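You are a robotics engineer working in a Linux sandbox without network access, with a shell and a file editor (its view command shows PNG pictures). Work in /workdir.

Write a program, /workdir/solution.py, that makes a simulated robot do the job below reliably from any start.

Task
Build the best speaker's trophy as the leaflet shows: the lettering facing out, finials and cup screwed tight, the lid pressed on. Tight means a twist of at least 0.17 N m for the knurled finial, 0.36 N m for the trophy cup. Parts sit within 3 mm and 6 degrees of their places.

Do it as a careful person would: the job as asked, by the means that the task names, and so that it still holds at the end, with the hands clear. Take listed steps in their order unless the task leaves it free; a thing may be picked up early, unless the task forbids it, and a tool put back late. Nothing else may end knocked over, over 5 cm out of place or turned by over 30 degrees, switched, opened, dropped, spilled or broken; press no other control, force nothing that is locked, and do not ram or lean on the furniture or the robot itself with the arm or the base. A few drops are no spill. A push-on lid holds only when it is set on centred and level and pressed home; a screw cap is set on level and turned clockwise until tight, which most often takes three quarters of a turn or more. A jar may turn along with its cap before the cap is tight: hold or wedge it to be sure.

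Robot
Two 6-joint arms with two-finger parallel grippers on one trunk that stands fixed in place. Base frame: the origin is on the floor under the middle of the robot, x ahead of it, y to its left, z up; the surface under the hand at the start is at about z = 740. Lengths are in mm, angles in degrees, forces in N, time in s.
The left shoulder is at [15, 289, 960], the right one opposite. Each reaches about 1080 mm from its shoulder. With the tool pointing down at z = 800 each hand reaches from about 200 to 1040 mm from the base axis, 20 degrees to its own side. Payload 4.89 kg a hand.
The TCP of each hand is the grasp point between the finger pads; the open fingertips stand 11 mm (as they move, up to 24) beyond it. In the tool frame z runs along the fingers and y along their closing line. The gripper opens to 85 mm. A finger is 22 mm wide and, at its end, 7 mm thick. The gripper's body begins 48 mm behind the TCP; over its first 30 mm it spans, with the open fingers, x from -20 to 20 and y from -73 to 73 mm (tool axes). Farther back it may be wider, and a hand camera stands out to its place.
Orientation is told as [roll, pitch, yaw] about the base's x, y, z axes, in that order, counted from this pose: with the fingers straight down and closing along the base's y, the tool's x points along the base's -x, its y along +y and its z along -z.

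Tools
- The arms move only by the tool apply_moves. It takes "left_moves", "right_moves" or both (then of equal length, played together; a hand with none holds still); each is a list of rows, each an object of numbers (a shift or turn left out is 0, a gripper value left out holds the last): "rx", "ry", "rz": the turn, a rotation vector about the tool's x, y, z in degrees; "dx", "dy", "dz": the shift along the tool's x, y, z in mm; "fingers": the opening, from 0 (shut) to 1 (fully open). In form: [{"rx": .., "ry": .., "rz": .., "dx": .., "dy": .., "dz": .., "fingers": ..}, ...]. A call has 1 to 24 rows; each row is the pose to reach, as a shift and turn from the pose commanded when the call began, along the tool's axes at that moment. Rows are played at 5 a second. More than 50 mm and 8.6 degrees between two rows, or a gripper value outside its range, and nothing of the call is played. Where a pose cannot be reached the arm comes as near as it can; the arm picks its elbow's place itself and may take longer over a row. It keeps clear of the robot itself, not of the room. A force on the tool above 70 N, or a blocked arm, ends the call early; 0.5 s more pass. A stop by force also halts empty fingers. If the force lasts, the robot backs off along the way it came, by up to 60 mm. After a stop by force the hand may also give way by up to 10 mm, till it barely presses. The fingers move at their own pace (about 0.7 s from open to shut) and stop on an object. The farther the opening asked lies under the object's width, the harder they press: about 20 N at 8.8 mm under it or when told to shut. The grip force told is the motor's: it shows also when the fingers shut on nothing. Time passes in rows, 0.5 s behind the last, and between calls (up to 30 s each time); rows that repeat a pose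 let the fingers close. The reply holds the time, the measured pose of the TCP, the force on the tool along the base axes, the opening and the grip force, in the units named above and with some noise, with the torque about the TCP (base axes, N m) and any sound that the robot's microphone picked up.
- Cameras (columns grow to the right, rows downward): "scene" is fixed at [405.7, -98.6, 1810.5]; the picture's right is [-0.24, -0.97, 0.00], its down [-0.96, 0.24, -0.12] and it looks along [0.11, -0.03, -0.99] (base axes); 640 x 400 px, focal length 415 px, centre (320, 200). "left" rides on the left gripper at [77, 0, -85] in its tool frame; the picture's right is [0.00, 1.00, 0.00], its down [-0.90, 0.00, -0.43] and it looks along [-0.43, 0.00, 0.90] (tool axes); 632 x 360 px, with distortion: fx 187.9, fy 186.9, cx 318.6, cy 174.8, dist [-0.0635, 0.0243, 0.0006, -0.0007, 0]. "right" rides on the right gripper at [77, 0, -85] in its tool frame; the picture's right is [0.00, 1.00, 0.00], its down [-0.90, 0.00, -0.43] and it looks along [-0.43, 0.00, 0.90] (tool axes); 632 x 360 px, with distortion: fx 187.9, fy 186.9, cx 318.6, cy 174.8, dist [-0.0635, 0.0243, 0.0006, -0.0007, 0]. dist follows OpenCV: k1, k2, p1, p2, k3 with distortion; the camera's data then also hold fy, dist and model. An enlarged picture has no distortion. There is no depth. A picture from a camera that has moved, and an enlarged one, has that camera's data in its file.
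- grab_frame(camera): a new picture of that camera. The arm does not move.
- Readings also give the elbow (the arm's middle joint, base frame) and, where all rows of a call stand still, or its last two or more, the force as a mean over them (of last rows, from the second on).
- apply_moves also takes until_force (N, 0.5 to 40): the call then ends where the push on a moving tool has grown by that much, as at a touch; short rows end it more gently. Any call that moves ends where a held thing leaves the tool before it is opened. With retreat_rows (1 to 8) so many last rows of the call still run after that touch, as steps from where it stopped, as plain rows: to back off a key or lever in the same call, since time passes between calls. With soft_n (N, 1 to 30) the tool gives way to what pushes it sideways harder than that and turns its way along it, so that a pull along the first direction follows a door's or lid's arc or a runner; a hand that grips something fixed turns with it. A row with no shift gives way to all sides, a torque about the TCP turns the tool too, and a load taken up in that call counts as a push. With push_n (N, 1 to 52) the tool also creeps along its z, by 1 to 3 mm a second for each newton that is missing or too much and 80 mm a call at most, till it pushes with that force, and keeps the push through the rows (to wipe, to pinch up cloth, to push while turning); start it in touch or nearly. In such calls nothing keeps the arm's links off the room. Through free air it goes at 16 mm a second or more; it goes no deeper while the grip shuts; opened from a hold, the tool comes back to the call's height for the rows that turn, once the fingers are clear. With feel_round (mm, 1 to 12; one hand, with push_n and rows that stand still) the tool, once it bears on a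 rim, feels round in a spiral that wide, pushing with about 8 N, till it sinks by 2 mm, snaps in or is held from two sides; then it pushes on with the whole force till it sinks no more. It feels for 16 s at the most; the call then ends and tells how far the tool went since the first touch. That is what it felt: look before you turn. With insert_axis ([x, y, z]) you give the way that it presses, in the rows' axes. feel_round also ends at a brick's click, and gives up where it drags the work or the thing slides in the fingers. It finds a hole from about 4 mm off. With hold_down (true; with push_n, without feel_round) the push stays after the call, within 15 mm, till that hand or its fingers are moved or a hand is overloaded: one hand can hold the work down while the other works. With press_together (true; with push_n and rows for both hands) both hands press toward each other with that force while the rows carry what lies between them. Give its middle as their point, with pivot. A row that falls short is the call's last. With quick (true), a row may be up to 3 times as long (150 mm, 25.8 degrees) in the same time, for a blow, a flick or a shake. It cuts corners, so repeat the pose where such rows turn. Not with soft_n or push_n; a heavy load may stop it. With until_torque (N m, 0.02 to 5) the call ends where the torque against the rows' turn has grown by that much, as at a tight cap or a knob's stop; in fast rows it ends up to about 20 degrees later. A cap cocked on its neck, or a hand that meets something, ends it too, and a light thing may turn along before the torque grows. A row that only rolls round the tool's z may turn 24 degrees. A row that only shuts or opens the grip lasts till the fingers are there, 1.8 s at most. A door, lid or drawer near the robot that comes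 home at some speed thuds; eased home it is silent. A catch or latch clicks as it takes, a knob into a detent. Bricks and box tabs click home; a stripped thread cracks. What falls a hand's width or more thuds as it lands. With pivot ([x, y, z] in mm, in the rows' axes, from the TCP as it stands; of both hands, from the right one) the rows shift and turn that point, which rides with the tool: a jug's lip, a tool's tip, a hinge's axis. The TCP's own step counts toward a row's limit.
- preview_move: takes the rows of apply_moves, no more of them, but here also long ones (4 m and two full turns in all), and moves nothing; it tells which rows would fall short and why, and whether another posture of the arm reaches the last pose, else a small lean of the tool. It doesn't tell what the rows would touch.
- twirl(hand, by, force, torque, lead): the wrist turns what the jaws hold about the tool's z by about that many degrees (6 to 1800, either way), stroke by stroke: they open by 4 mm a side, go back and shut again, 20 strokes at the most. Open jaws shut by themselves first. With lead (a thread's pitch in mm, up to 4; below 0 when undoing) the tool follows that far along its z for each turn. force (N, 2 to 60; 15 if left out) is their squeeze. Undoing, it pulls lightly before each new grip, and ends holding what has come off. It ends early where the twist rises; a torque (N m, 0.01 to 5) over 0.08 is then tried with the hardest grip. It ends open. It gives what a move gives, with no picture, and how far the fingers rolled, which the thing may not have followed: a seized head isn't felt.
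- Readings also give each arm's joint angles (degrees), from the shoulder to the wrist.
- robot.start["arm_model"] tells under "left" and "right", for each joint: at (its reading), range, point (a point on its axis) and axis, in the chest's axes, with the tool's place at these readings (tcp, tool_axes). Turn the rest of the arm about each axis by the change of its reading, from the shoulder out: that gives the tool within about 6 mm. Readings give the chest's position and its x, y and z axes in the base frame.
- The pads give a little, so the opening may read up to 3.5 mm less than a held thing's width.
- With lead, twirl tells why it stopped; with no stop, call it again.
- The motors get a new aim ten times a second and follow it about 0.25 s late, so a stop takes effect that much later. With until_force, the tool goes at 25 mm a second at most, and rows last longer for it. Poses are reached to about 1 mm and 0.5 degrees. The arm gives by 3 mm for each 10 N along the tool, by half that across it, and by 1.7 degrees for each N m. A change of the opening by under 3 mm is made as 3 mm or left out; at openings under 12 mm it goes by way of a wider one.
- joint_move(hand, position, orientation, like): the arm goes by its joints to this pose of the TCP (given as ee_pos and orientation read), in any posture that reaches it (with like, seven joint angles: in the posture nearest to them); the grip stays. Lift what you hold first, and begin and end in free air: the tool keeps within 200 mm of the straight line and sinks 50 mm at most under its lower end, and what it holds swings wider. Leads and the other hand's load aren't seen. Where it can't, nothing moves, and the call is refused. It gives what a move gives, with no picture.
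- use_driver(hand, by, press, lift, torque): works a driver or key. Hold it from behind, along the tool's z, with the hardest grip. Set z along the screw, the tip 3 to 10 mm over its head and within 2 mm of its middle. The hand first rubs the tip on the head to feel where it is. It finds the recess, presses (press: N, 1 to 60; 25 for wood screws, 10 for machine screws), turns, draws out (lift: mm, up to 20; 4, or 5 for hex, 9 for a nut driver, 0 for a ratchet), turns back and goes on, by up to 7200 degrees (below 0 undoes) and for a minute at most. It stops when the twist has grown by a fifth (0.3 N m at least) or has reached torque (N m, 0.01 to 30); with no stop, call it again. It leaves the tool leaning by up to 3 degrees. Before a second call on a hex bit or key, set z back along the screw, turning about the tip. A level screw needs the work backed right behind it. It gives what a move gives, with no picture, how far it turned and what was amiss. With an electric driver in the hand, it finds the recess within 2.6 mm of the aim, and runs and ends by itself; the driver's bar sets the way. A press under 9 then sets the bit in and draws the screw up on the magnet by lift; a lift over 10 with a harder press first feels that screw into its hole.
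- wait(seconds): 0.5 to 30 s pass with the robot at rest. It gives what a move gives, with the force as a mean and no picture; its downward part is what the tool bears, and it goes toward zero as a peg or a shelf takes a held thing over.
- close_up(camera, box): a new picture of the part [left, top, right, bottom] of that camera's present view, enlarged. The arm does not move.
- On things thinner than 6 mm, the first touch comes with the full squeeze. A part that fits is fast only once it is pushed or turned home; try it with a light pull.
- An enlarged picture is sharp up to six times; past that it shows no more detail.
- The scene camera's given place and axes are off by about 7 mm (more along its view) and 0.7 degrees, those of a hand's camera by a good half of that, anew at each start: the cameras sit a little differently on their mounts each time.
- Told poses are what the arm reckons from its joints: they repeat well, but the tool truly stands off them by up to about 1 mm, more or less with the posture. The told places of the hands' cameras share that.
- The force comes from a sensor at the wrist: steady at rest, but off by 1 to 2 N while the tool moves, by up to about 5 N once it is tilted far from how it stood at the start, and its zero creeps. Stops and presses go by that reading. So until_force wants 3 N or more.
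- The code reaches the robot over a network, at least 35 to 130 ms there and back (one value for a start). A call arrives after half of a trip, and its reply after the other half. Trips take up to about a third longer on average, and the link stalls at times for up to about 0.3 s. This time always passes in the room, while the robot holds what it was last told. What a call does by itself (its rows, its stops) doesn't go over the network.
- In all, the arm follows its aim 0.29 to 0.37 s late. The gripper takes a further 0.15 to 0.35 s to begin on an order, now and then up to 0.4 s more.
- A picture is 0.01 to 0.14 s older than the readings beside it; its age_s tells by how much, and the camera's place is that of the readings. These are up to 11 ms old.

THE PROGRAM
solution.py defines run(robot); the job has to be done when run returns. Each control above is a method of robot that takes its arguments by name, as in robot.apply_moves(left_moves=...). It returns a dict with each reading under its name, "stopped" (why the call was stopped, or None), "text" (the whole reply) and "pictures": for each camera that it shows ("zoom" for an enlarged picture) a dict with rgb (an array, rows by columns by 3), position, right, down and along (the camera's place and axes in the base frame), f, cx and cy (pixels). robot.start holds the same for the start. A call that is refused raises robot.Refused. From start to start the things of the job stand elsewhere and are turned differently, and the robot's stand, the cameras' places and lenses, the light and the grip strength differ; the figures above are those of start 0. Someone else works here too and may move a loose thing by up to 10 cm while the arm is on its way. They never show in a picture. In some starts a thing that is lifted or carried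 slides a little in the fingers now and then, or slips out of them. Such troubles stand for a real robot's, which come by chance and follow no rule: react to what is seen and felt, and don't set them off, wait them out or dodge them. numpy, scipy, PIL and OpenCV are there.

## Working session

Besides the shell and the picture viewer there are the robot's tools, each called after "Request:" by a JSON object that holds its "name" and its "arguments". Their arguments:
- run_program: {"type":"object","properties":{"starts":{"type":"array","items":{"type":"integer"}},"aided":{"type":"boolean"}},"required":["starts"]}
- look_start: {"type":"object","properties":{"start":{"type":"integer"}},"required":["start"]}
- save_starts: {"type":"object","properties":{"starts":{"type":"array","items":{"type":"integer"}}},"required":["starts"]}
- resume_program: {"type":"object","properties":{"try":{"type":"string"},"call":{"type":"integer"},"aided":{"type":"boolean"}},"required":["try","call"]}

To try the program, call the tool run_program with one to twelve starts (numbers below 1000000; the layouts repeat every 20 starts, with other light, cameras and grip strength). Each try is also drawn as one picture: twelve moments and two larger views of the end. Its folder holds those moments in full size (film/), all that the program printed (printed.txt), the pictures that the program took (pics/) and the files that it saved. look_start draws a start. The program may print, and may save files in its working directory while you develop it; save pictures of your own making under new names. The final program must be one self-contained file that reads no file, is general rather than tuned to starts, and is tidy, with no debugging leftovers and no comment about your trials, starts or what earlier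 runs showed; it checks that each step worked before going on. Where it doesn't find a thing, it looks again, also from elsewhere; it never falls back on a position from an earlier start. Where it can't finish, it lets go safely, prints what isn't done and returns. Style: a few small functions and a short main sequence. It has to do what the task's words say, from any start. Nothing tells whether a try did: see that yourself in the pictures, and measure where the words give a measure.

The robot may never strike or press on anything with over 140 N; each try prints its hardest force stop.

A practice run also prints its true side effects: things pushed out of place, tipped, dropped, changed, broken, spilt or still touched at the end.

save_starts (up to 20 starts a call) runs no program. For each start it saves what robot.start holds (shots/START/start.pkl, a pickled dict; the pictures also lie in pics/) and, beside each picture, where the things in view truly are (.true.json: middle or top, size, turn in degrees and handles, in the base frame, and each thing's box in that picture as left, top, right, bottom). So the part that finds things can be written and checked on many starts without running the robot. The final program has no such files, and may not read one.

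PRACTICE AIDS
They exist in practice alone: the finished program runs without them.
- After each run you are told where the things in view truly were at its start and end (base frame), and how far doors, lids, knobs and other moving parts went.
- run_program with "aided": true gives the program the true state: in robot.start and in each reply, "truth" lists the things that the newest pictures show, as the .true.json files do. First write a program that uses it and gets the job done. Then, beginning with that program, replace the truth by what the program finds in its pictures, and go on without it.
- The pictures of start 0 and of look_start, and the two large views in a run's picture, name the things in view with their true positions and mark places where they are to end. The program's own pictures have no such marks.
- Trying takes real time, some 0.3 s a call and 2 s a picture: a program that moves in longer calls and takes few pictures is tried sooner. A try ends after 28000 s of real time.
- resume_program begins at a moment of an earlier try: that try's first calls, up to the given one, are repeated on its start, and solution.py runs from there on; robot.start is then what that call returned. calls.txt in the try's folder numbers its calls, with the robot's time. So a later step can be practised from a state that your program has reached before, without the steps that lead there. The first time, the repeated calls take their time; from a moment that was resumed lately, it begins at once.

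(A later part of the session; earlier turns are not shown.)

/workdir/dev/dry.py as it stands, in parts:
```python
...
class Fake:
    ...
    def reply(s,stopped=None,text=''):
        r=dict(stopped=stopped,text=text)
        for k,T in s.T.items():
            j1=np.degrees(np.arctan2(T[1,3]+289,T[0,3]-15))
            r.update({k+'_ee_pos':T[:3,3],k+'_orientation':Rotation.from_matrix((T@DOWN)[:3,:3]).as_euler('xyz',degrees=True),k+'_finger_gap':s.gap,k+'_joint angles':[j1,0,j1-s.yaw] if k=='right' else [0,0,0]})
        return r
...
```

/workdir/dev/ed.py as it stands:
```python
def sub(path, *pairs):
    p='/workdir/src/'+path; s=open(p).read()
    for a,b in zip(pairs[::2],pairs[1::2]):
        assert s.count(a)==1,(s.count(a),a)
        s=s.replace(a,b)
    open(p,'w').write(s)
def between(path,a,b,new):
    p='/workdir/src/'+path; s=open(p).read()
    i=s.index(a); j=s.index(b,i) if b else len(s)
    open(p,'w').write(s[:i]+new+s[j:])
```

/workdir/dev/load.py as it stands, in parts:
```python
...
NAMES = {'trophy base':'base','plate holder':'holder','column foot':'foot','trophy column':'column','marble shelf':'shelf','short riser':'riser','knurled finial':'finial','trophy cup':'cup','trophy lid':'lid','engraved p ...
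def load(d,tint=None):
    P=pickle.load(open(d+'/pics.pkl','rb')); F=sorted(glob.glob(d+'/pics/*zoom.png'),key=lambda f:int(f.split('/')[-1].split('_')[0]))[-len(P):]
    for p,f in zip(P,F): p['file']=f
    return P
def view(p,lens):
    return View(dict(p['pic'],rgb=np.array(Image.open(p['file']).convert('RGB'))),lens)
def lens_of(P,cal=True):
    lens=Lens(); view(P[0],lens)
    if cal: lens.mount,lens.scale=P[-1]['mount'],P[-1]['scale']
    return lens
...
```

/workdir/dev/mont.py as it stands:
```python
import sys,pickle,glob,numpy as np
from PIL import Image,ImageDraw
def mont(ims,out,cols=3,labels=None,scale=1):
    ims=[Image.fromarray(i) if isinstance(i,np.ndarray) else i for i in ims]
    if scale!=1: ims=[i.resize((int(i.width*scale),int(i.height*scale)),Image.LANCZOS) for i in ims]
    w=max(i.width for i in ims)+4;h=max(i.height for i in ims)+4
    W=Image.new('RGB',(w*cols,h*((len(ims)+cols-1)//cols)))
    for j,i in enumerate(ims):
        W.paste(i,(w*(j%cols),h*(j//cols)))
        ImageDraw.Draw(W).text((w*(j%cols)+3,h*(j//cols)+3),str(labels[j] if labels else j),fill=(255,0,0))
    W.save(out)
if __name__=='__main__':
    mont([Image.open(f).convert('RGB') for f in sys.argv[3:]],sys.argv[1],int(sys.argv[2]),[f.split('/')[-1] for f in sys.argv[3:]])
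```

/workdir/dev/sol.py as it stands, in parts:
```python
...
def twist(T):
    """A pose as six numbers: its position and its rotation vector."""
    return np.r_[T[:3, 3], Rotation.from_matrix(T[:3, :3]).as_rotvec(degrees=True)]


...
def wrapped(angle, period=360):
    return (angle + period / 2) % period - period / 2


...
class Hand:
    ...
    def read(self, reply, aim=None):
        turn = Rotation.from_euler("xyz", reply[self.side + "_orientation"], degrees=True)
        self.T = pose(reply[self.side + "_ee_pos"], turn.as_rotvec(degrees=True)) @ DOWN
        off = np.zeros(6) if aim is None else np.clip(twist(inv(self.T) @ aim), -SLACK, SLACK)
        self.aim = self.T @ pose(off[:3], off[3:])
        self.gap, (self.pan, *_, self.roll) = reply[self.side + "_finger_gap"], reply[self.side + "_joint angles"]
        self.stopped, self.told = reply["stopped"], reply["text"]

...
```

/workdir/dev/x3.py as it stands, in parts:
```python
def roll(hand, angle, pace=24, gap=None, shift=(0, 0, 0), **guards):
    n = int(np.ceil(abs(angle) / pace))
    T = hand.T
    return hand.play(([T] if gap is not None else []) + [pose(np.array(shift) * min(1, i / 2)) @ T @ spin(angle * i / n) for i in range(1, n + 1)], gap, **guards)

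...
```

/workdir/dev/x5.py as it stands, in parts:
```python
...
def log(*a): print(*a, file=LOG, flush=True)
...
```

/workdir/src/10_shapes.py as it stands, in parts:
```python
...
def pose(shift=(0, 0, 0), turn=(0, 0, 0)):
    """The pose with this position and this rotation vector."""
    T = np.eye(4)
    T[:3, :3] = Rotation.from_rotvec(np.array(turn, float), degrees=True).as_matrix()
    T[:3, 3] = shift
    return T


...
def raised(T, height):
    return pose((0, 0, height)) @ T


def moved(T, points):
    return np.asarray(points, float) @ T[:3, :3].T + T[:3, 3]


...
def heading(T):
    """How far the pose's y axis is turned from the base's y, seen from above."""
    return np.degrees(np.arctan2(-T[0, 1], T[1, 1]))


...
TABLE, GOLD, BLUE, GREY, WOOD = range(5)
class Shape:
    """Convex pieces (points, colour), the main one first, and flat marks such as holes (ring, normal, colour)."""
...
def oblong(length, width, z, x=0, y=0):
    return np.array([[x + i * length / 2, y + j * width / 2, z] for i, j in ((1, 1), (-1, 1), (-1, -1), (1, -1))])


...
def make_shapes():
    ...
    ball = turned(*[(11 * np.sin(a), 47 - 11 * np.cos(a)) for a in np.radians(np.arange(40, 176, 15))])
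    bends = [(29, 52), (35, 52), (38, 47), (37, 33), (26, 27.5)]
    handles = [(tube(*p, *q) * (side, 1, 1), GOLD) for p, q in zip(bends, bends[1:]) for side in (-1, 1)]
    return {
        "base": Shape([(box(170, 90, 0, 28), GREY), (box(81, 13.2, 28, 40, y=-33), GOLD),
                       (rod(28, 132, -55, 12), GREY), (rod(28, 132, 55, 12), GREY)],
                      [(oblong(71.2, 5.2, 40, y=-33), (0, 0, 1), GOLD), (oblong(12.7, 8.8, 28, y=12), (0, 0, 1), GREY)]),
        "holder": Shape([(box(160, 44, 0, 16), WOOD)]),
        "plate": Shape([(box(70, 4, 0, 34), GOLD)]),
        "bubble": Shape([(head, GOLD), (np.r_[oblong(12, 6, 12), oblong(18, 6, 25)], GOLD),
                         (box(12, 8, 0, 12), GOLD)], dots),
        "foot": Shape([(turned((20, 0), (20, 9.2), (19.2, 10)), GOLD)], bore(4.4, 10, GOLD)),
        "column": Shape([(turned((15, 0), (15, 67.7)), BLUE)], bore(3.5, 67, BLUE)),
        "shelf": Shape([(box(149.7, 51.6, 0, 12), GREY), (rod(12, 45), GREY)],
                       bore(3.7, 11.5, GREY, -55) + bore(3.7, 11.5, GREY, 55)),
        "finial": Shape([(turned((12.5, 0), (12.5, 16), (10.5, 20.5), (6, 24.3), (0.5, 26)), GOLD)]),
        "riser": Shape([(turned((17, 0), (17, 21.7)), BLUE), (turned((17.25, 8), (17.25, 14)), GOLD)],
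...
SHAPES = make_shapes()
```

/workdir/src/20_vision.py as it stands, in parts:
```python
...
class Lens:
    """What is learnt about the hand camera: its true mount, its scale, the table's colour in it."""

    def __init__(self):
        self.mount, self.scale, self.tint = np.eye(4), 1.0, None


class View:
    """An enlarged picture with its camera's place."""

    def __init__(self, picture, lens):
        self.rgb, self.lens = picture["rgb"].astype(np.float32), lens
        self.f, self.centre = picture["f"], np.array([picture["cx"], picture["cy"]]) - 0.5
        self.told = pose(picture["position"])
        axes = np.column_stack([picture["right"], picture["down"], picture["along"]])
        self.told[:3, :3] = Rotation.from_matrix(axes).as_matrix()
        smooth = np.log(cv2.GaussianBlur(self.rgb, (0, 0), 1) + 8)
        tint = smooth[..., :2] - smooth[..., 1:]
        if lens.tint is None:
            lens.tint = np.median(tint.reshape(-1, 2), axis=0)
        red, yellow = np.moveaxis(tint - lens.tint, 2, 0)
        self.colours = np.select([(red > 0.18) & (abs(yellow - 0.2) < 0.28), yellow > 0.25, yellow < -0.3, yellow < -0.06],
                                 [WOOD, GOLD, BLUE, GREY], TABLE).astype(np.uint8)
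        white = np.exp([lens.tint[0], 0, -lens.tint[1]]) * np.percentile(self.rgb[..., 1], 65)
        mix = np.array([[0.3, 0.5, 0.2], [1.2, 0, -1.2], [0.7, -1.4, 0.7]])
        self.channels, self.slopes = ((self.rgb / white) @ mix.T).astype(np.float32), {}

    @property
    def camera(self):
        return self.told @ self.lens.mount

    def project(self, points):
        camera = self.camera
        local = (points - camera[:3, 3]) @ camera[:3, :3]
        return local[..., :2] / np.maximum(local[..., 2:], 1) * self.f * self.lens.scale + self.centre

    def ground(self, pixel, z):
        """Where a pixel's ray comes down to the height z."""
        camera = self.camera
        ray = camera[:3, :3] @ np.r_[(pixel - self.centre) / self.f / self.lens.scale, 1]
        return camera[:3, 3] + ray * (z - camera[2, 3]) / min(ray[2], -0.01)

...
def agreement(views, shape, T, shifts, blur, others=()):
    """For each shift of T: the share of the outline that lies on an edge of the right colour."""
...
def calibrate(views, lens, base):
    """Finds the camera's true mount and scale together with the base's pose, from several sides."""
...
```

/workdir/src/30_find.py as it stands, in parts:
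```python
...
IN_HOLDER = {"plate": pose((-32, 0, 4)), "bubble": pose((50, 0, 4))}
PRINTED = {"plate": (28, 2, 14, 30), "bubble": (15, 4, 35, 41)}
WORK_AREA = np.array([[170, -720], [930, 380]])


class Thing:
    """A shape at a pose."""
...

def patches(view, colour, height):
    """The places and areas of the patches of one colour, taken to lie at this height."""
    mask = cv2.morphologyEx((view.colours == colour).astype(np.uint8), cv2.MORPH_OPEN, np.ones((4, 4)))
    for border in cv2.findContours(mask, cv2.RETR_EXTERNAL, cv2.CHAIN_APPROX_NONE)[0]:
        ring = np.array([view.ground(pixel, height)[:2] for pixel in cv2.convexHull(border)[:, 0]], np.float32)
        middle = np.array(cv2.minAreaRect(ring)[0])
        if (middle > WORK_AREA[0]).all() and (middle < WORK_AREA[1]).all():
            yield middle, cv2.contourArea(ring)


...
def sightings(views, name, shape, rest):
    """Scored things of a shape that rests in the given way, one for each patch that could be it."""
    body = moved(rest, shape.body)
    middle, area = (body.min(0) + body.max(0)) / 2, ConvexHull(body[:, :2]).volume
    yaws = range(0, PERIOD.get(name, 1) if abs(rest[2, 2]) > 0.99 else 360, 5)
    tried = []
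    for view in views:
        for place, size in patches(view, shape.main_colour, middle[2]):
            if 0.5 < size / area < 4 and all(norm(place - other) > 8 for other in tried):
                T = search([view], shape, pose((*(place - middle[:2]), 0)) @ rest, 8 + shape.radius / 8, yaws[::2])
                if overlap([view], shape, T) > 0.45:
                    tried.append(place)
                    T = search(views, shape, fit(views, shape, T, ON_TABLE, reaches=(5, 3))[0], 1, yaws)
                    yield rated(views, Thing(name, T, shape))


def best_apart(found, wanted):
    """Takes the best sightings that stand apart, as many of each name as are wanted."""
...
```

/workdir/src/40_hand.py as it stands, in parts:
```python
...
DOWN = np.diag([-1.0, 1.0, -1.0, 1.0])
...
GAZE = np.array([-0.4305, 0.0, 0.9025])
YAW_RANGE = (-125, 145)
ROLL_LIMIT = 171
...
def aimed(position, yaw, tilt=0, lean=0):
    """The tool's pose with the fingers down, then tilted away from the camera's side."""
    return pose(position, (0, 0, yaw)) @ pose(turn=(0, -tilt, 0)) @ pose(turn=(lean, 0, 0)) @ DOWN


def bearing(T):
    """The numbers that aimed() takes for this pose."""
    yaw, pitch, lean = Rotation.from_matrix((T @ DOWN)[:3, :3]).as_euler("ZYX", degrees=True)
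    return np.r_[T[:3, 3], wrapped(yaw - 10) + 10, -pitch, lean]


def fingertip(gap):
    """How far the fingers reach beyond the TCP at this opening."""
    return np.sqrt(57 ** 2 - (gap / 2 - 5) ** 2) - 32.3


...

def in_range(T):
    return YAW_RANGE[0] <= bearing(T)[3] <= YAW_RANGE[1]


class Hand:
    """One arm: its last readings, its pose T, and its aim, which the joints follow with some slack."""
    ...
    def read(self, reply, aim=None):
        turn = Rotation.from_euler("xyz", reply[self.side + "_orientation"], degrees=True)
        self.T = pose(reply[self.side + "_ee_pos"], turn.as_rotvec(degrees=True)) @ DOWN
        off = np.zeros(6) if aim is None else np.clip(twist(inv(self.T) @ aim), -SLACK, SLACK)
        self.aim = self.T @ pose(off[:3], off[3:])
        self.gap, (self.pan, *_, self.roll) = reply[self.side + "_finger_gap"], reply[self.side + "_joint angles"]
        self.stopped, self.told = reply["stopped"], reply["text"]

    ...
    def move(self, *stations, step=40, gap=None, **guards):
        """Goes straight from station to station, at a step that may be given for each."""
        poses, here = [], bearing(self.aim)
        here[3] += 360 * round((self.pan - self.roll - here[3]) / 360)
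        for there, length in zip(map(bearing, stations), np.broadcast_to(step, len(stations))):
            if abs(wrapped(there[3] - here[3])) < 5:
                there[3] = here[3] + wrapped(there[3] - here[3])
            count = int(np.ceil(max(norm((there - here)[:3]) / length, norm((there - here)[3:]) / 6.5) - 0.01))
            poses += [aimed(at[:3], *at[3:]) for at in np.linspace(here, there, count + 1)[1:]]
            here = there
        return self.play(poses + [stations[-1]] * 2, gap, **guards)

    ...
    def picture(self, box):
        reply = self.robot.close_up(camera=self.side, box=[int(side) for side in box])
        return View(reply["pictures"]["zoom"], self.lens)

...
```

View /workdir/tmp/m.jpg

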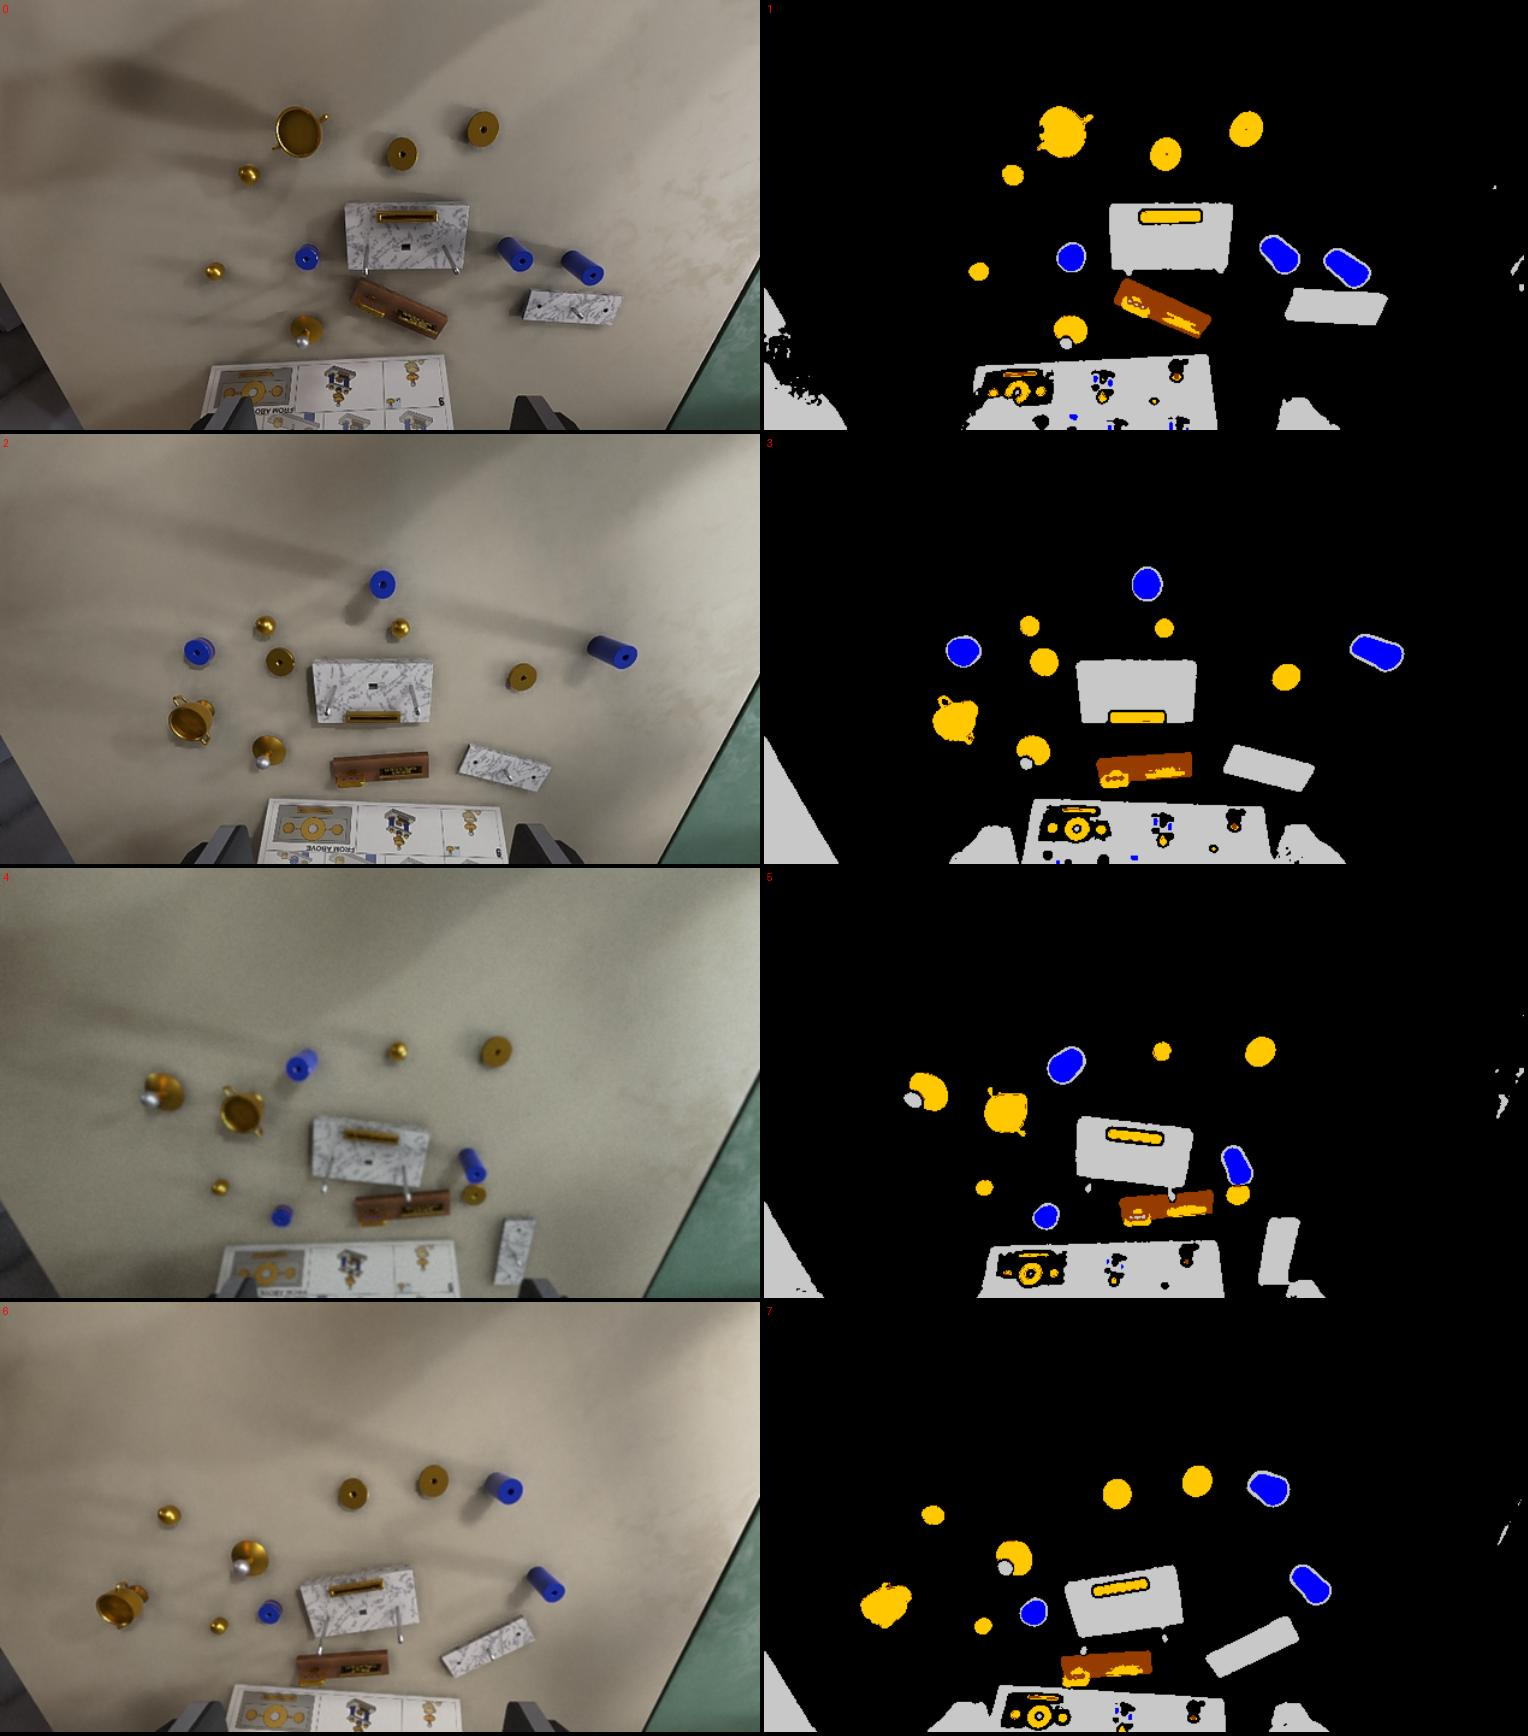

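```bash
cd /workdir && ls runs/012_start32 | grep -v '^n[0-9]' ; for s in 32 35 36 42 41; do grep -h -E " check \w+ [0-9]" runs/012_start$s/log.txt | awk '{printf "%s:%s ",$4,$5}'; echo; done; sed -n '/===== cup/,$p' runs/012_start35/log.txt | cut -c1-330 | head -60
```

```text
calls.txt
film
film.png
log.txt
pics
pics.pkl
printed.txt
solution.py
state0.pkl
state1.pkl
state10.pkl
state11.pkl
state2.pkl
state3.pkl
state4.pkl
state5.pkl
state6.pkl
state7.pkl
state8.pkl
state9.pkl
plate:0.66 bubble:0.95 foot:0.91 foot:0.93 column:0.95 column:0.95 shelf:0.92 finial:0.74 finial:0.74 riser:0.68 cup:0.85 lid:0.84 
plate:0.61 bubble:0.88 foot:0.91 foot:0.93 column:0.88 column:0.94 shelf:0.88 finial:0.73 finial:0.75 riser:0.69 cup:0.64 lid:0.82 
plate:0.58 bubble:0.96 foot:0.93 foot:0.96 column:0.91 column:0.91 shelf:0.81 finial:0.73 finial:0.74 riser:0.69 cup:0.64 lid:0.82 
plate:0.73 bubble:0.91 foot:0.94 foot:0.95 column:0.82 column:0.82 shelf:0.93 finial:0.74 finial:0.75 riser:0.70 cup:0.65 lid:0.79 
plate:0.75 bubble:0.97 foot:0.93 foot:0.92 column:0.91 column:0.90 shelf:0.83 finial:0.73 finial:0.73 riser:0.69 cup:0.80 lid:0.84 
===== cup (0, 12, 140)
t630.7 move 604.1 -293.4 845.4 55.7 0.4 -0.2 g75.2/0 F 0.2 -0.3 -0.2 Q 0.06 0.03 0.02 j-57 
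  # 88 sight cup 0.81 d [ 0.9 -0.7 -0. ] yaw 0.2
t635.3 move 605.7 -293.6 790.5 55.7 0.4 -0.2 g75.2/0 F -0.4 -1.0 0.3 Q 0.15 -0.05 0.03 j-57 
t637.7 open_ 605.7 -293.5 790.6 55.7 0.4 -0.2 g52.4/42 F -0.3 -0.9 0.5 Q 0.13 -0.02 0.03 j-57 
t639.3 move 605.3 -293.5 809.8 55.7 0.4 -0.2 g52.4/41 F -0.1 -0.1 -1.1 Q 0.02 -0.01 0.00 j-57 
  # 89 still cup 0.76 d [ 0.7  0.5 -0. ] yaw 0.4
  # 89 slid cup 0.75 d [ 0.9  0.5 -0.4] yaw 0.0
  # pick 
t645.8 move 579.7 -112.3 966.6 -72.0 -0.0 0.5 g52.4/40 F -0.3 -1.2 -1.1 Q 0.18 -0.04 0.01 j90 
t647.4 move 577.1 -93.5 966.4 -84.8 -0.1 -0.0 g52.4/41 F -0.1 -0.6 -0.8 Q 0.09 -0.02 0.01 j104 
  # 90 still cup 0.49 d [-0. -0. -0.] yaw 0.0
  # 90 slid cup 0.44 d [-1.1 -0.   2. ] yaw 0.0
  # 91 sight trophy 0.78 d [-0.4  0.1  0. ] yaw -0.1
t650.4 move 577.0 -93.6 966.5 -84.8 -0.1 -0.0 g52.4/41 F 0.0 -0.6 -0.9 Q 0.09 0.00 0.01 j104 
  # 92 still cup 0.50 d [-0. -0. -0.] yaw 0.0
  # 92 slid cup 0.45 d [-1.2 -0.   1.9] yaw 0.0
  # 93 sight trophy 0.78 d [0.1 0.  0. ] yaw 0.0
t654.9 move 578.0 -94.5 939.5 -84.8 -0.0 0.3 g52.4/41 F 0.2 -0.7 0.7 Q 0.08 -0.07 0.03 j104 !! stopped in row 12 TOUCH
t657.6 lower 579.0 -94.3 933.2 -84.8 -0.0 -0.1 g52.4/40 F -0.7 -0.4 -0.1 Q 0.00 -0.07 0.01 j104 !! the right tool went since the first touch: [1.2, -0.1, -6.4] | stopped in row 2 it sank and bears again, or is held from two sides
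  # lower -0.6
  # put 
t659.4 turn 579.8 -94.6 932.8 -151.6 0.1 -0.1 g52.4/40 F -0.5 -0.5 2.9 Q 0.01 -0.07 0.08 j171 
t662.8 turn 579.8 -94.6 932.3 28.4 0.1 0.2 g85.3/0 F -0.2 -0.7 -0.8 Q 0.11 -0.01 0.02 j-9 
t667.7 turn 579.2 -95.6 932.0 -151.5 0.4 -0.1 g52.4/41 F -4.6 -2.4 3.4 Q 0.02 -0.09 0.08 j171 
t671.7 turn 579.9 -94.8 931.7 28.7 -0.6 -0.1 g85.3/0 F -0.1 -0.4 -0.4 Q 0.07 0.00 0.01 j-9 
t675.9 turn 578.8 -95.4 931.3 -151.8 -0.0 -0.2 g52.4/42 F -4.8 -1.7 3.8 Q 0.28 -0.20 0.07 j171 
t679.8 turn 578.7 -95.4 930.9 28.4 -0.0 0.1 g85.3/0 F 0.1 0.2 -0.2 Q -0.03 0.01 0.01 j-9 
t684.5 turn 579.5 -94.7 930.6 -151.8 0.1 0.0 g52.4/42 F -0.3 -1.1 3.2 Q 0.14 -0.03 0.08 j171 
t687.6 turn 579.4 -94.4 930.6 28.5 -0.0 0.0 g85.3/0 F -0.4 -0.7 0.2 Q 0.12 -0.05 0.01 j-9 
t692.8 turn 578.8 -95.2 930.4 -151.8 0.1 -0.2 g52.4/42 F -4.6 -3.1 3.1 Q 0.04 -0.04 0.07 j171 
t696.7 turn 578.9 -94.6 930.3 28.3 -0.1 0.1 g85.3/0 F 0.1 -0.2 -0.2 Q 0.04 0.03 0.01 j-9 
t701.2 turn 579.4 -94.9 930.1 -151.8 -0.0 0.0 g52.4/41 F -0.8 -0.7 2.8 Q 0.02 -0.27 0.07 j171 
t704.4 turn 579.5 -94.8 928.9 28.5 -0.0 0.1 g85.3/0 F -0.1 0.1 -0.1 Q 0.01 0.00 0.02 j-9 
t708.1 turn 579.3 -95.1 929.4 -83.1 -0.0 0.0 g52.4/42 F -0.2 -1.0 0.2 Q 0.15 -0.02 -0.28 j102 !! stopped in row 8 the torque grew by the amount asked
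  # wind 1079
t721.0 new 579.3 -95.3 929.6 -90.4 -0.0 0.0 g65.7/0 F 0.1 -0.6 -0.4 Q 0.10 0.03 0.01 j110 !! fingers rolled: 7.0 | strokes: 2 | stopped: the twist at the wrist rose to the torque asked for
  # screw 
t722.2 open_ 579.3 -95.2 929.6 -90.4 -0.0 0.0 g65.7/0 F -0.1 -0.6 -0.3 Q 0.10 -0.01 0.01 j110 
t723.9 move 579.2 -95.3 979.3 -90.4 0.0 -0.1 g68.5/0 F -0.4 -0.1 -0.4 Q 0.04 -0.05 0.00 j110 
  # 94 check cup 0.64 d [ 0.7 -0.1 -0. ] yaw 0.2
  # check 
===== lid (0, 12, 191.5)
t730.6 move 619.4 -427.5 849.5 0.2 0.1 0.0 g43.5/0 F -0.9 -0.3 0.7 Q 0.05 -0.12 0.03 j-15 
  # 95 sight lid 0.87 d [ 0.5 -0.   0. ] yaw -0.6
t735.4 move 621.1 -426.6 782.0 0.2 0.1 0.0 g43.3/0 F 0.0 -0.3 0.3 Q 0.06 0.01 0.03 j-15 
t737.2 open_ 621.1 -426.6 782.2 -0.2 0.1 0.0 g20.4/42 F -0.4 -0.1 0.5 Q 0.06 -0.03 0.03 j-14 
t738.8 move 620.7 -426.3 801.9 -0.2 0.1 0.0 g20.4/42 F 0.0 -0.6 -0.7 Q 0.10 0.01 0.00 j-14 
  # 96 still lid 0.83 d [ 0.3 -0.1 -0. ] yaw 0.0
  # 96 slid lid 0.84 d [ 0.9 -0.1 -1.3] yaw -0.0
  # pick 
t744.3 move 577.7 -93.9 1005.5 -4.6 0.1 -0.2 g20.4/42 F 0.2 -0.2 -0.4 Q 0.05 0.04 0.01 j24 
  # 97 still lid 0.78 d [ 0.  0. -0.] yaw -0.0
  # 97 slid lid 0.78 d [ 0.7  0.  -1. ] yaw -0.0
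  # 98 sight trophy 0.66 d [0.3 0.1 0. ] yaw -0.0
t747.3 move 578.9 -94.5 1005.5 -4.6 0.1 -0.2 g20.4/42 F 0.1 -0.4 0.0 Q 0.08 0.02 0.01 j24 
  # 99 still lid 0.78 d [-0.  0. -0.] yaw -0.0
  # 99 slid lid 0.79 d [ 0.7  0.  -1.2] yaw 0.0
  # 100 sight trophy 0.65 d [ 0. -0.  0.] yaw 0.0
t751.8 move 577.9 -94.3 977.2 -4.6 0.1 -0.2 g20.4/42 F 0.3 -0.6 -0.1 Q 0.11 0.05 0.03 j24 
```

```bash
cd /workdir/dev && export OMP_NUM_THREADS=1 && python scan.py ../runs/012_start* | cut -c1-330; cat ../runs/012_start35/printed.txt | tail -5; tail -3 ../runs/012_start35/calls.txt | cut -c1-300
```

```text
start32 
start33 15:plate slid [ 2. -1.  0.] t0; 97:foot slid [ 1. -1.  2.] t1; 142:shelf slid [-2.  2. -1.] t0
start34 90:base now [504. -65. 806.] t0
start35 90:cup slid [-2.  2. -0.] t0
start36 62:shelf slid [0. 0. 4.] t1
start37 
start38 19:plate now [642. -55. 742.] t90
start39 67:base now [437. -72. 806.] t0; 75:base now [429. -76. 806.] t0; 91:base now [416. -73. 806.] t0; 95:base now [409. -75. 806.] t0; 107:base now [402. -75. 806.] t0; 115:base now [396. -79. 806.] t0; 135:base now [390. -86. 806.] t0
start40 68:shelf slid [ 0. -0.  0.] t5; 69:shelf slid [-1.  0.  0.] t20; 70:shelf slid [ 0. -0. -0.] t5; 72:shelf slid [-0.  0.  0.] t20; 73:shelf slid [ 0. -1.  0.] t0; 113:base now [ 636. -144.  806.] t0
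start41 
start42 
start43 
The trophy is built.
286 762.7 s apply_moves
287 762.8 s close_up
288 764.6 s apply_moves
```

```bash
cd /workdir/dev && export OMP_NUM_THREADS=1 && cat > t8.py <<'E'
from load import *
for d in sys.argv[1:]:
    P=pickle.load(open(d+'/pics.pkl','rb')); row=''; last=None
    for p in P[-16:]:
        t={NAMES.get(t['name']):t for t in p['truth']}
        if 'cup' in t and 'base' in t:
            v=(t['base']['yaw'],wrapped(t['cup']['yaw']-t['base']['yaw'],180),t['cup']['foot_top_z'][0])
            if v!=last: row+=' %d:%s'%(p['n'],np.array(v))
            last=v
    print(d[-2:],row)
    os=__import__('os'); os.system("sed -n '/===== cup/,/===== lid/p' %s/log.txt | grep -E 'lower|wind|rolled|torque grew' | cut -c1-150"%d)
E
python t8.py ../runs/012_start{32,35,36,41,42}
```

```text
  # lower -0.4
t754.4 turn 538.5 -86.4 930.8 -77.0 0.2 0.1 g52.4/44 F 0.4 -0.7 2.4 Q 0.20 0.15 -0.27 j99 !! stopped in row 8 the torque grew by the amount asked
  # wind 1078
t767.7 new 538.4 -86.4 931.0 -83.4 0.3 0.2 g65.5/0 F 0.4 -0.5 1.2 Q 0.02 0.07 0.01 j105 !! fingers rolled: 6.0 | strokes: 2 | stopped: the twist at th
t657.6 lower 579.0 -94.3 933.2 -84.8 -0.0 -0.1 g52.4/40 F -0.7 -0.4 -0.1 Q 0.00 -0.07 0.01 j104 !! the right tool went since the first touch: [1.2, -0
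  # lower -0.6
t708.1 turn 579.3 -95.1 929.4 -83.1 -0.0 0.0 g52.4/42 F -0.2 -1.0 0.2 Q 0.15 -0.02 -0.28 j102 !! stopped in row 8 the torque grew by the amount asked
  # wind 1079
t721.0 new 579.3 -95.3 929.6 -90.4 -0.0 0.0 g65.7/0 F 0.1 -0.6 -0.4 Q 0.10 0.03 0.01 j110 !! fingers rolled: 7.0 | strokes: 2 | stopped: the twist at 
  # lower -1.1
t755.1 turn 604.2 -87.4 929.6 -72.5 -0.0 -0.1 g52.4/27 F -0.6 -0.6 1.3 Q -0.03 0.01 -0.20 j92 !! stopped in row 7 the torque grew by the amount asked
  # wind 1074
t768.2 new 604.0 -87.7 929.7 -85.2 0.0 -0.1 g66.0/0 F 0.5 -0.6 0.2 Q 0.08 0.09 -0.01 j104 !! fingers rolled: 7.0 | strokes: 2 | stopped: the twist at 
  # lower 0.5
t752.3 turn 546.1 -117.8 931.4 -57.1 0.2 0.2 g52.5/23 F 1.2 -1.7 -0.1 Q 0.06 -0.16 -0.17 j76 !! stopped in row 8 the torque grew by the amount asked
  # wind 1081
t765.8 new 545.7 -117.9 931.3 -74.8 0.2 0.1 g66.3/0 F 0.7 -0.6 1.1 Q 0.09 0.10 -0.01 j93 !! fingers rolled: 7.0 | strokes: 2 | stopped: the twist at t
  # lower -0.3
t636.7 turn 458.2 -68.8 929.0 7.7 0.3 -0.1 g52.4/25 F -0.4 1.0 0.1 Q -0.10 -0.16 -0.19 j19 !! stopped in row 5 the torque grew by the amount asked
  # wind 1080
t650.1 new 458.1 -68.8 929.1 -8.2 0.2 -0.1 g66.0/0 F -0.5 0.9 -0.5 Q -0.13 -0.05 0.01 j35 !! fingers rolled: 16.0 | strokes: 2 | stopped: the twist at
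32  90:[-89.  26. 740.] 93:[-89.  26. 760.] 94:[-89.  10. 917.] 98:[-89.   3. 880.]
35  86:[-94. -30. 740.] 89:[-94. -30. 759.] 90:[-94.  14. 916.] 94:[-94.   6. 880.]
36  86:[-90. -38. 740.] 87:[-91. -37. 740.] 89:[-91. -37. 760.] 90:[-91.  11. 916.] 92:[-91.  10. 917.] 94:[-91.  -6. 880.]
41  86:[115.  45. 740.] 89:[115.  45. 760.] 90:[115.  10. 916.] 94:[115.   0. 880.]
42  82:[ -3.  24. 740.] 85:[ -3.  24. 760.] 86:[ -3.  10. 917.] 90:[ -3.   5. 880.]
```

```bash
cd /workdir/dev && export OMP_NUM_THREADS=1 && cp -r ../src ../tmp/src_012 && python - <<'E'
from load import *
P=load('../runs/012_start35'); p=P[20]; print(p['t'],Image.open(p['file']).size,{k:v for k,v in p['pic'].items()})
import json; print(open(p['file'][:-3]+'json').read()[:600])
for s in range(32,44):
    P=load(f'../runs/012_start{s}'); p=P[0]; R=np.column_stack([p['pic'][k] for k in('right','down','along')])
    print(s,R.T@(p['pic']['position']-p['T'][:3,3]),twist(P[-1]['mount']),round(P[-1]['scale'],4),P[0]['truth'][0]['foot_top_z'])
E
sed -n '/===== foot/,/===== column/p' ../runs/012_start32/log.txt | cut -c1-200 | head -24
```

```text
None (632, 357) {'position': array([ 529.3, -151.9,  998.3]), 'right': array([-0.15,  0.99, -0.  ]), 'down': array([0.75, 0.12, 0.65]), 'along': array([ 0.64,  0.1 , -0.76]), 'f': 1069.6, 'cx': 316.2, 'cy': 183.5, 'age_s': 0.045}
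{"position": [529.3, -151.9, 998.3], "right": [-0.1539, 0.988, -0.0003], "down": [0.7526, 0.1175, 0.6479], "along": [0.6402, 0.0994, -0.7617], "f": 1069.6, "cx": 316.2, "cy": 183.5, "age_s": 0.045}
32 [  -0.57  -33.32 -109.56] [-1.06  0.04  0.16  0.26  0.    0.11] 0.9968 [740.0, 872.0]
33 [   0.49  -32.3  -109.31] [-1.6   1.54  3.27 -0.15  0.63 -0.  ] 0.994 [740.0, 872.0]
34 [   1.14  -32.9  -109.51] [-3.21  1.06  3.81 -0.17  0.26  0.03] 0.9982 [740.0, 872.0]
35 [  -0.15  -33.52 -108.25] [  0.08   0.87 -10.49  -0.14   0.14   0.13] 0.9962 [740.0, 872.0]
36 [  -0.63  -32.77 -109.68] [-4.74  3.35  3.24 -0.11  0.56 -0.08] 0.9929 [740.0, 872.0]
37 [   0.34  -33.1  -109.6 ] [-1.49 -4.62 -1.08 -0.1  -0.3  -0.15] 1.0043 [740.0, 872.0]
38 [  -0.29  -33.21 -110.  ] [-4.7  -4.36  4.97  0.28  0.16 -0.15] 0.997 [740.0, 872.0]
39 [   0.07  -32.13 -109.13] [-3.37  0.79 -0.42  0.02 -0.24 -0.71] 0.9922 [740.0, 872.0]
40 [  -0.82  -32.37 -109.72] [ 5.29  0.74  8.17  0.24 -0.28 -0.1 ] 1.0009 [740.0, 872.0]
41 [  -0.61  -32.81 -109.46] [-0.22 -1.02 -0.91 -0.06  0.21 -0.22] 0.9956 [740.0, 872.0]
42 [   0.04  -32.25 -109.33] [-1.39  0.07  3.32  0.01  0.05  0.28] 0.9996 [740.0, 872.0]
43 [   0.49  -33.06 -109.99] [ 1.12 -1.75 -4.47 -0.17  0.09 -0.29] 0.9979 [740.0, 872.0]
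===== foot (-55, 12, 28)
t147.9 move 394.4 8.9 850.8 0.9 -28.0 -0.0 g61.6/0 F -0.5 -0.4 3.4 Q 0.05 -0.26 -0.09 j28 
  # 28 sight foot 0.94 d [0.6 0.2 0. ] yaw -0.9
t153.0 move 395.2 8.7 767.0 -0.1 -28.0 0.0 g61.6/0 F 0.0 -0.4 2.5 Q 0.03 -0.12 -0.09 j28 
t155.4 open_ 395.3 8.7 767.1 -0.1 -28.0 0.0 g39.6/44 F 0.0 -0.4 2.9 Q 0.03 -0.14 -0.09 j28 
t156.9 move 394.5 9.3 787.2 -0.1 -28.0 0.0 g39.6/44 F -0.4 -0.7 1.6 Q 0.07 -0.14 -0.11 j28 
  # 29 still foot 0.84 d [-0.7 -0.5 -0. ] yaw 0.0
  # 29 slid foot 0.86 d [-0.6 -0.6 -0.8] yaw -0.0
  # pick 
t161.4 move 540.7 -26.9 930.5 46.1 -28.1 -0.1 g39.6/44 F -1.5 0.6 1.5 Q 0.01 -0.24 0.03 j-14 
  # 30 still foot 0.83 d [-0.  0. -0.] yaw -0.0
  # 30 slid foot 0.83 d [ 0.4  0.  -1.5] yaw 0.0
  # 31 sight trophy 0.83 d [ 0.3 -0.   0. ] yaw 0.0
t163.9 move 540.8 -26.9 912.8 46.0 -28.1 -0.1 g39.6/44 F -0.7 0.4 1.9 Q 0.09 -0.14 -0.02 j-14 
  # 32 still foot 0.68 d [-0.  0. -0.] yaw 0.0
  # 32 slid foot 0.70 d [ 0.3  0.  -2.2] yaw 0.0
  # 33 sight trophy 0.82 d [-0.5  0.1  0. ] yaw 0.0
t167.9 move 540.3 -27.3 884.1 46.0 -28.1 -0.1 g39.6/44 F 0.0 -0.5 1.2 Q 0.07 -0.10 -0.05 j-14 !! stopped in row 13 TOUCH
t180.7 lower 540.4 -27.0 819.0 46.0 -28.1 -0.2 g39.6/44 F 1.4 -1.6 3.8 Q 0.00 -0.21 0.03 j-14 
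  # lower 23.9
t186.2 move 539.8 -27.0 937.6 46.0 -28.1 -0.1 g39.6/44 F -1.0 0.6 1.2 Q 0.01 -0.15 -0.01 j-14 
t187.4 move 540.4 -26.5 938.4 46.0 -28.1 -0.1 g39.6/44 F -0.8 0.2 1.4 Q 0.08 -0.14 -0.05 j-14 
t189.2 move 539.4 -25.7 929.9 46.0 -28.1 -0.1 g39.6/44 F -0.4 0.1 2.7 Q 0.16 -0.15 -0.03 j-14 
  # 34 still foot 0.85 d [-0.  0. -0.] yaw 0.0
```

```bash
cd /workdir/dev && python - <<'E'
from ed import *
sub('20_vision.py',
'''    """What is learnt about the hand camera: its true mount, its scale, the table's colour in it."""

    def __init__(self):
        self.mount, self.scale, self.tint = np.eye(4), 1.0, None
''','''    """What is learnt about the hand camera: its way from the TCP, its true mount, its scale, the table's tint."""

    def __init__(self):
        self.lever, self.mount, self.scale, self.tint = None, np.eye(4), 1.0, None
''',
'''    """An enlarged picture with its camera's place."""

    def __init__(self, picture, lens):
''','''    """An enlarged picture, taken with the TCP at the given place."""

    def __init__(self, picture, lens, tcp):
''',
'''        self.told = pose(picture["position"])
        axes = np.column_stack([picture["right"], picture["down"], picture["along"]])
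        self.told[:3, :3] = Rotation.from_matrix(axes).as_matrix()
''','''        axes = Rotation.from_matrix(np.column_stack([picture["right"], picture["down"], picture["along"]]))
''',
'''        if lens.tint is None:
            lens.tint = np.median(tint.reshape(-1, 2), axis=0)
''','''        if lens.tint is None:
            lens.lever, lens.tint = axes.inv().apply(picture["position"] - tcp), np.median(tint, axis=(0, 1))
        self.told = pose(tcp + axes.apply(lens.lever), axes.as_rotvec(degrees=True))
''')
sub('10_shapes.py',
'''        "plate": Shape(''','''        "leaflet": Shape([(np.r_[oblong(420, 190, 0, y=95), oblong(420, 4, 265, y=132)], GREY)]),
        "plate": Shape(''')
sub('30_find.py',
'''def patches(view, colour, height):
    """The places and areas of the patches of one colour, taken to lie at this height."""
    mask = cv2.morphologyEx((view.colours == colour).astype(np.uint8), cv2.MORPH_OPEN, np.ones((4, 4)))
    for border in cv2.findContours(mask, cv2.RETR_EXTERNAL, cv2.CHAIN_APPROX_NONE)[0]:
        ring = np.array([view.ground(pixel, height)[:2] for pixel in cv2.convexHull(border)[:, 0]], np.float32)
        middle = np.array(cv2.minAreaRect(ring)[0])
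        if (middle > WORK_AREA[0]).all() and (middle < WORK_AREA[1]).all():
            yield middle, cv2.contourArea(ring)
''','''def in_work_area(point):
    return (point > WORK_AREA[0]).all() and (point < WORK_AREA[1]).all()


def patches(view, colour, height):
    """The hulls of the patches of one colour, taken to lie at this height."""
    mask = cv2.morphologyEx((view.colours == colour).astype(np.uint8), cv2.MORPH_OPEN, np.ones((4, 4)))
    for border in cv2.findContours(mask, cv2.RETR_EXTERNAL, cv2.CHAIN_APPROX_NONE)[0]:
        yield np.array([view.ground(pixel, height)[:2] for pixel in cv2.convexHull(border)[:, 0]], np.float32)


def leaflets(view, table):
    """The leaflet, known by its foot: the long near edge of a white patch."""
    for ring in patches(view, GREY, table):
        corners = cv2.approxPolyDP(ring, 10, True)[:, 0]
        for a, b in zip(corners, np.roll(corners, 1, 0)):
            if 350 < (b - a)[1] < 520 and in_work_area((a + b) / 2):
                yield Thing("leaflet", pose((*(a + b) / 2, table), (0, 0, np.degrees(np.arctan2(*(a - b)[::-1])))))


def rests(name, table, lying):
    """How a thing may rest on the table: upright, or else on its side."""
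    side = pose(turn=(0, 90, 0))
    side = raised(side, table - moved(side, SHAPES[name].points)[:, 2].min())
    return [pose((0, 0, table)), side][:2 if lying else 1]
''',
'''        for place, size in patches(view, shape.main_colour, middle[2]):
            if 0.5 < size / area < 4 and all(norm(place - other) > 8 for other in tried):
''','''        for ring in patches(view, shape.main_colour, middle[2]):
            place, size = np.array(cv2.minAreaRect(ring)[0]), cv2.contourArea(ring)
            if 0.5 < size / area < 4 and in_work_area(place) and all(norm(place - other) > 8 for other in tried):
''',
'''    @property
    def points(self):
''','''    @property
    def upright(self):
        return self.T[2, 2] > 0.9

    @property
    def points(self):
''',
'''PRINTED = {"plate": (28, 2, 14, 30), "bubble": (15, 4, 35, 41)}
''','''PRINTED = {"plate": (28, 2, 14, 30), "bubble": (15, 4, 35, 41)}
ROLLING = ("column", "finial", "riser")
''')
between('40_hand.py','YAW_RANGE =','SLACK =','''SHOULDER = np.array([60.0, -420.0, 960.0])
ROLL_LIMIT = 171
''')
between('40_hand.py','def bearing(T):','def fingertip','''def posture(T):
    """The right arm with its tool at T: the direction of the arm and the places of its three wrist joints."""
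    last = moved(T, (0, 0, -242))
    x, y, _ = last - SHOULDER
    pan = np.arctan2(y, x) - np.arcsin(133 / max(np.hypot(x, y), 133))
    side = np.array([-np.sin(pan), np.cos(pan), 0])
    link = np.cross(T[:3, 2], side)
    middle = last - 100 * link / norm(link)
    return np.degrees(pan), np.array([middle - 133 * side, middle, last])


def bearing(T):
    """The numbers that aimed() takes for this pose, with the yaw counted the way that the wrist gets there."""
    yaw, pitch, lean = Rotation.from_matrix((T @ DOWN)[:3, :3]).as_euler("ZYX", degrees=True)
    pan = posture(T)[0]
    return np.r_[T[:3, 3], pan + wrapped(yaw - pan), -pitch, lean]


def wrist_roll(T):
    return wrapped(posture(T)[0] - heading(T))


def reachable(T):
    return 250 < norm(posture(T)[1][0] - SHOULDER) < 805 and abs(wrist_roll(T)) < 155


''')
sub('40_hand.py',
'''def in_range(T):
    return YAW_RANGE[0] <= bearing(T)[3] <= YAW_RANGE[1]


''','',
'''        self.gap, (self.pan, *_, self.roll) = reply[self.side + "_finger_gap"], reply[self.side + "_joint angles"]
''','''        self.gap, self.roll = reply[self.side + "_finger_gap"], reply[self.side + "_joint angles"][-1]
''',
'''        here[3] += 360 * round((self.pan - self.roll - here[3]) / 360)
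''','',
'''            if abs(wrapped(there[3] - here[3])) < 5:
                there[3] = here[3] + wrapped(there[3] - here[3])
''','',
'''        return View(reply["pictures"]["zoom"], self.lens)''','''        return View(reply["pictures"]["zoom"], self.lens, self.T[:3, 3])''')
E
sed -i "s/^def view(p,lens):/def view(p,lens):/; s/convert('RGB'))),lens)/convert('RGB'))),lens,p['T'][:3,3])/" load.py && python build.py && cat > t9.py <<'E'
"""recalibrate 012 runs with the new View; leaflet finder"""
from load import *
for d in sorted(glob.glob('../runs/012_start*')):
    P=load(d); lens=lens_of(P,False); V=[view(p,lens) for p in P[:8]]
    base=best_apart(sightings(V[:1],'base',SHAPES['base'],pose((0,0,740))),['base'])[0]
    T=calibrate(V[1:7],lens,base.T)
    pickle.dump(lens.__dict__,open(d+'/lens2.pkl','wb'))
    L=list(leaflets(V[7],T[2,3])); tl=[t for t in P[7]['truth'] if t['name']=='leaflet']
    print(d[-2:],twist(lens.mount),'%.4f'%lens.scale,twist(T)[[0,1,2,5]],'%.2f'%min(agreement([v],base.shape,T,np.zeros((1,3)),2)[0] for v in V[1:7]),[(l.middle.round(),round(heading(l.T))) for l in L],[(t['centre'],t['yaw']) for t in tl])
E
OMP_NUM_THREADS=1 python t9.py
```

```text
32 [-0.32  0.06 -0.23  0.2  -0.03  0.1 ] 0.9985 [526.59 -86.01 740.34 -89.12] 0.82 [(array([1024., -228.,  873.]), -90)] []
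33 [-1.86  1.13  3.12 -0.06  0.6   0.08] 0.9942 [ 562.27 -126.15  740.73   90.41] 0.76 [] []
34 [-4.61  1.05  3.51 -0.17  0.34 -0.09] 0.9998 [499.33 -74.88 740.05 -36.73] 0.72 [] []
35 [-1.41  1.74 -9.23 -0.08  0.47 -0.27] 0.9948 [566.14 -92.24 739.9  -92.93] 0.78 [] []
36 [-2.84  2.81  2.34 -0.15  0.3   0.24] 0.9976 [592.99 -84.44 740.11 -90.67] 0.79 [] []
37 [-3.05 -4.73 -0.33 -0.13 -0.08 -0.39] 1.0027 [ 599.3  -141.47  740.3   -96.53] 0.79 [(array([1022., -208.,  873.]), -89)] []
38 [-4.55 -4.08  4.54  0.29  0.18 -0.17] 1.0008 [ 546.75 -117.59  739.51  119.44] 0.71 [(array([1014.,  -84.,  872.]), -90)] []
39 [-3.06  0.25 -0.25  0.06 -0.32 -0.58] 0.9907 [447.15 -73.91 740.09  61.92] 0.78 [] []
40 [ 5.44  0.27  8.9   0.27 -0.16 -0.23] 0.9993 [ 631.   -146.57  739.87  -80.12] 0.76 [] []
41 [ 0.55 -1.41 -1.34 -0.1   0.19 -0.25] 0.9969 [ 554.85 -111.11  739.71  116.68] 0.72 [] []
42 [-1.54 -0.97  4.29 -0.05  0.11  0.18] 0.9963 [457.62 -81.31 740.22  -2.78] 0.76 [] []
43 [ 0.24 -1.72 -3.5  -0.17  0.15 -0.37] 0.9965 [ 569.21 -175.99  740.14   85.6 ] 0.76 [] []
```

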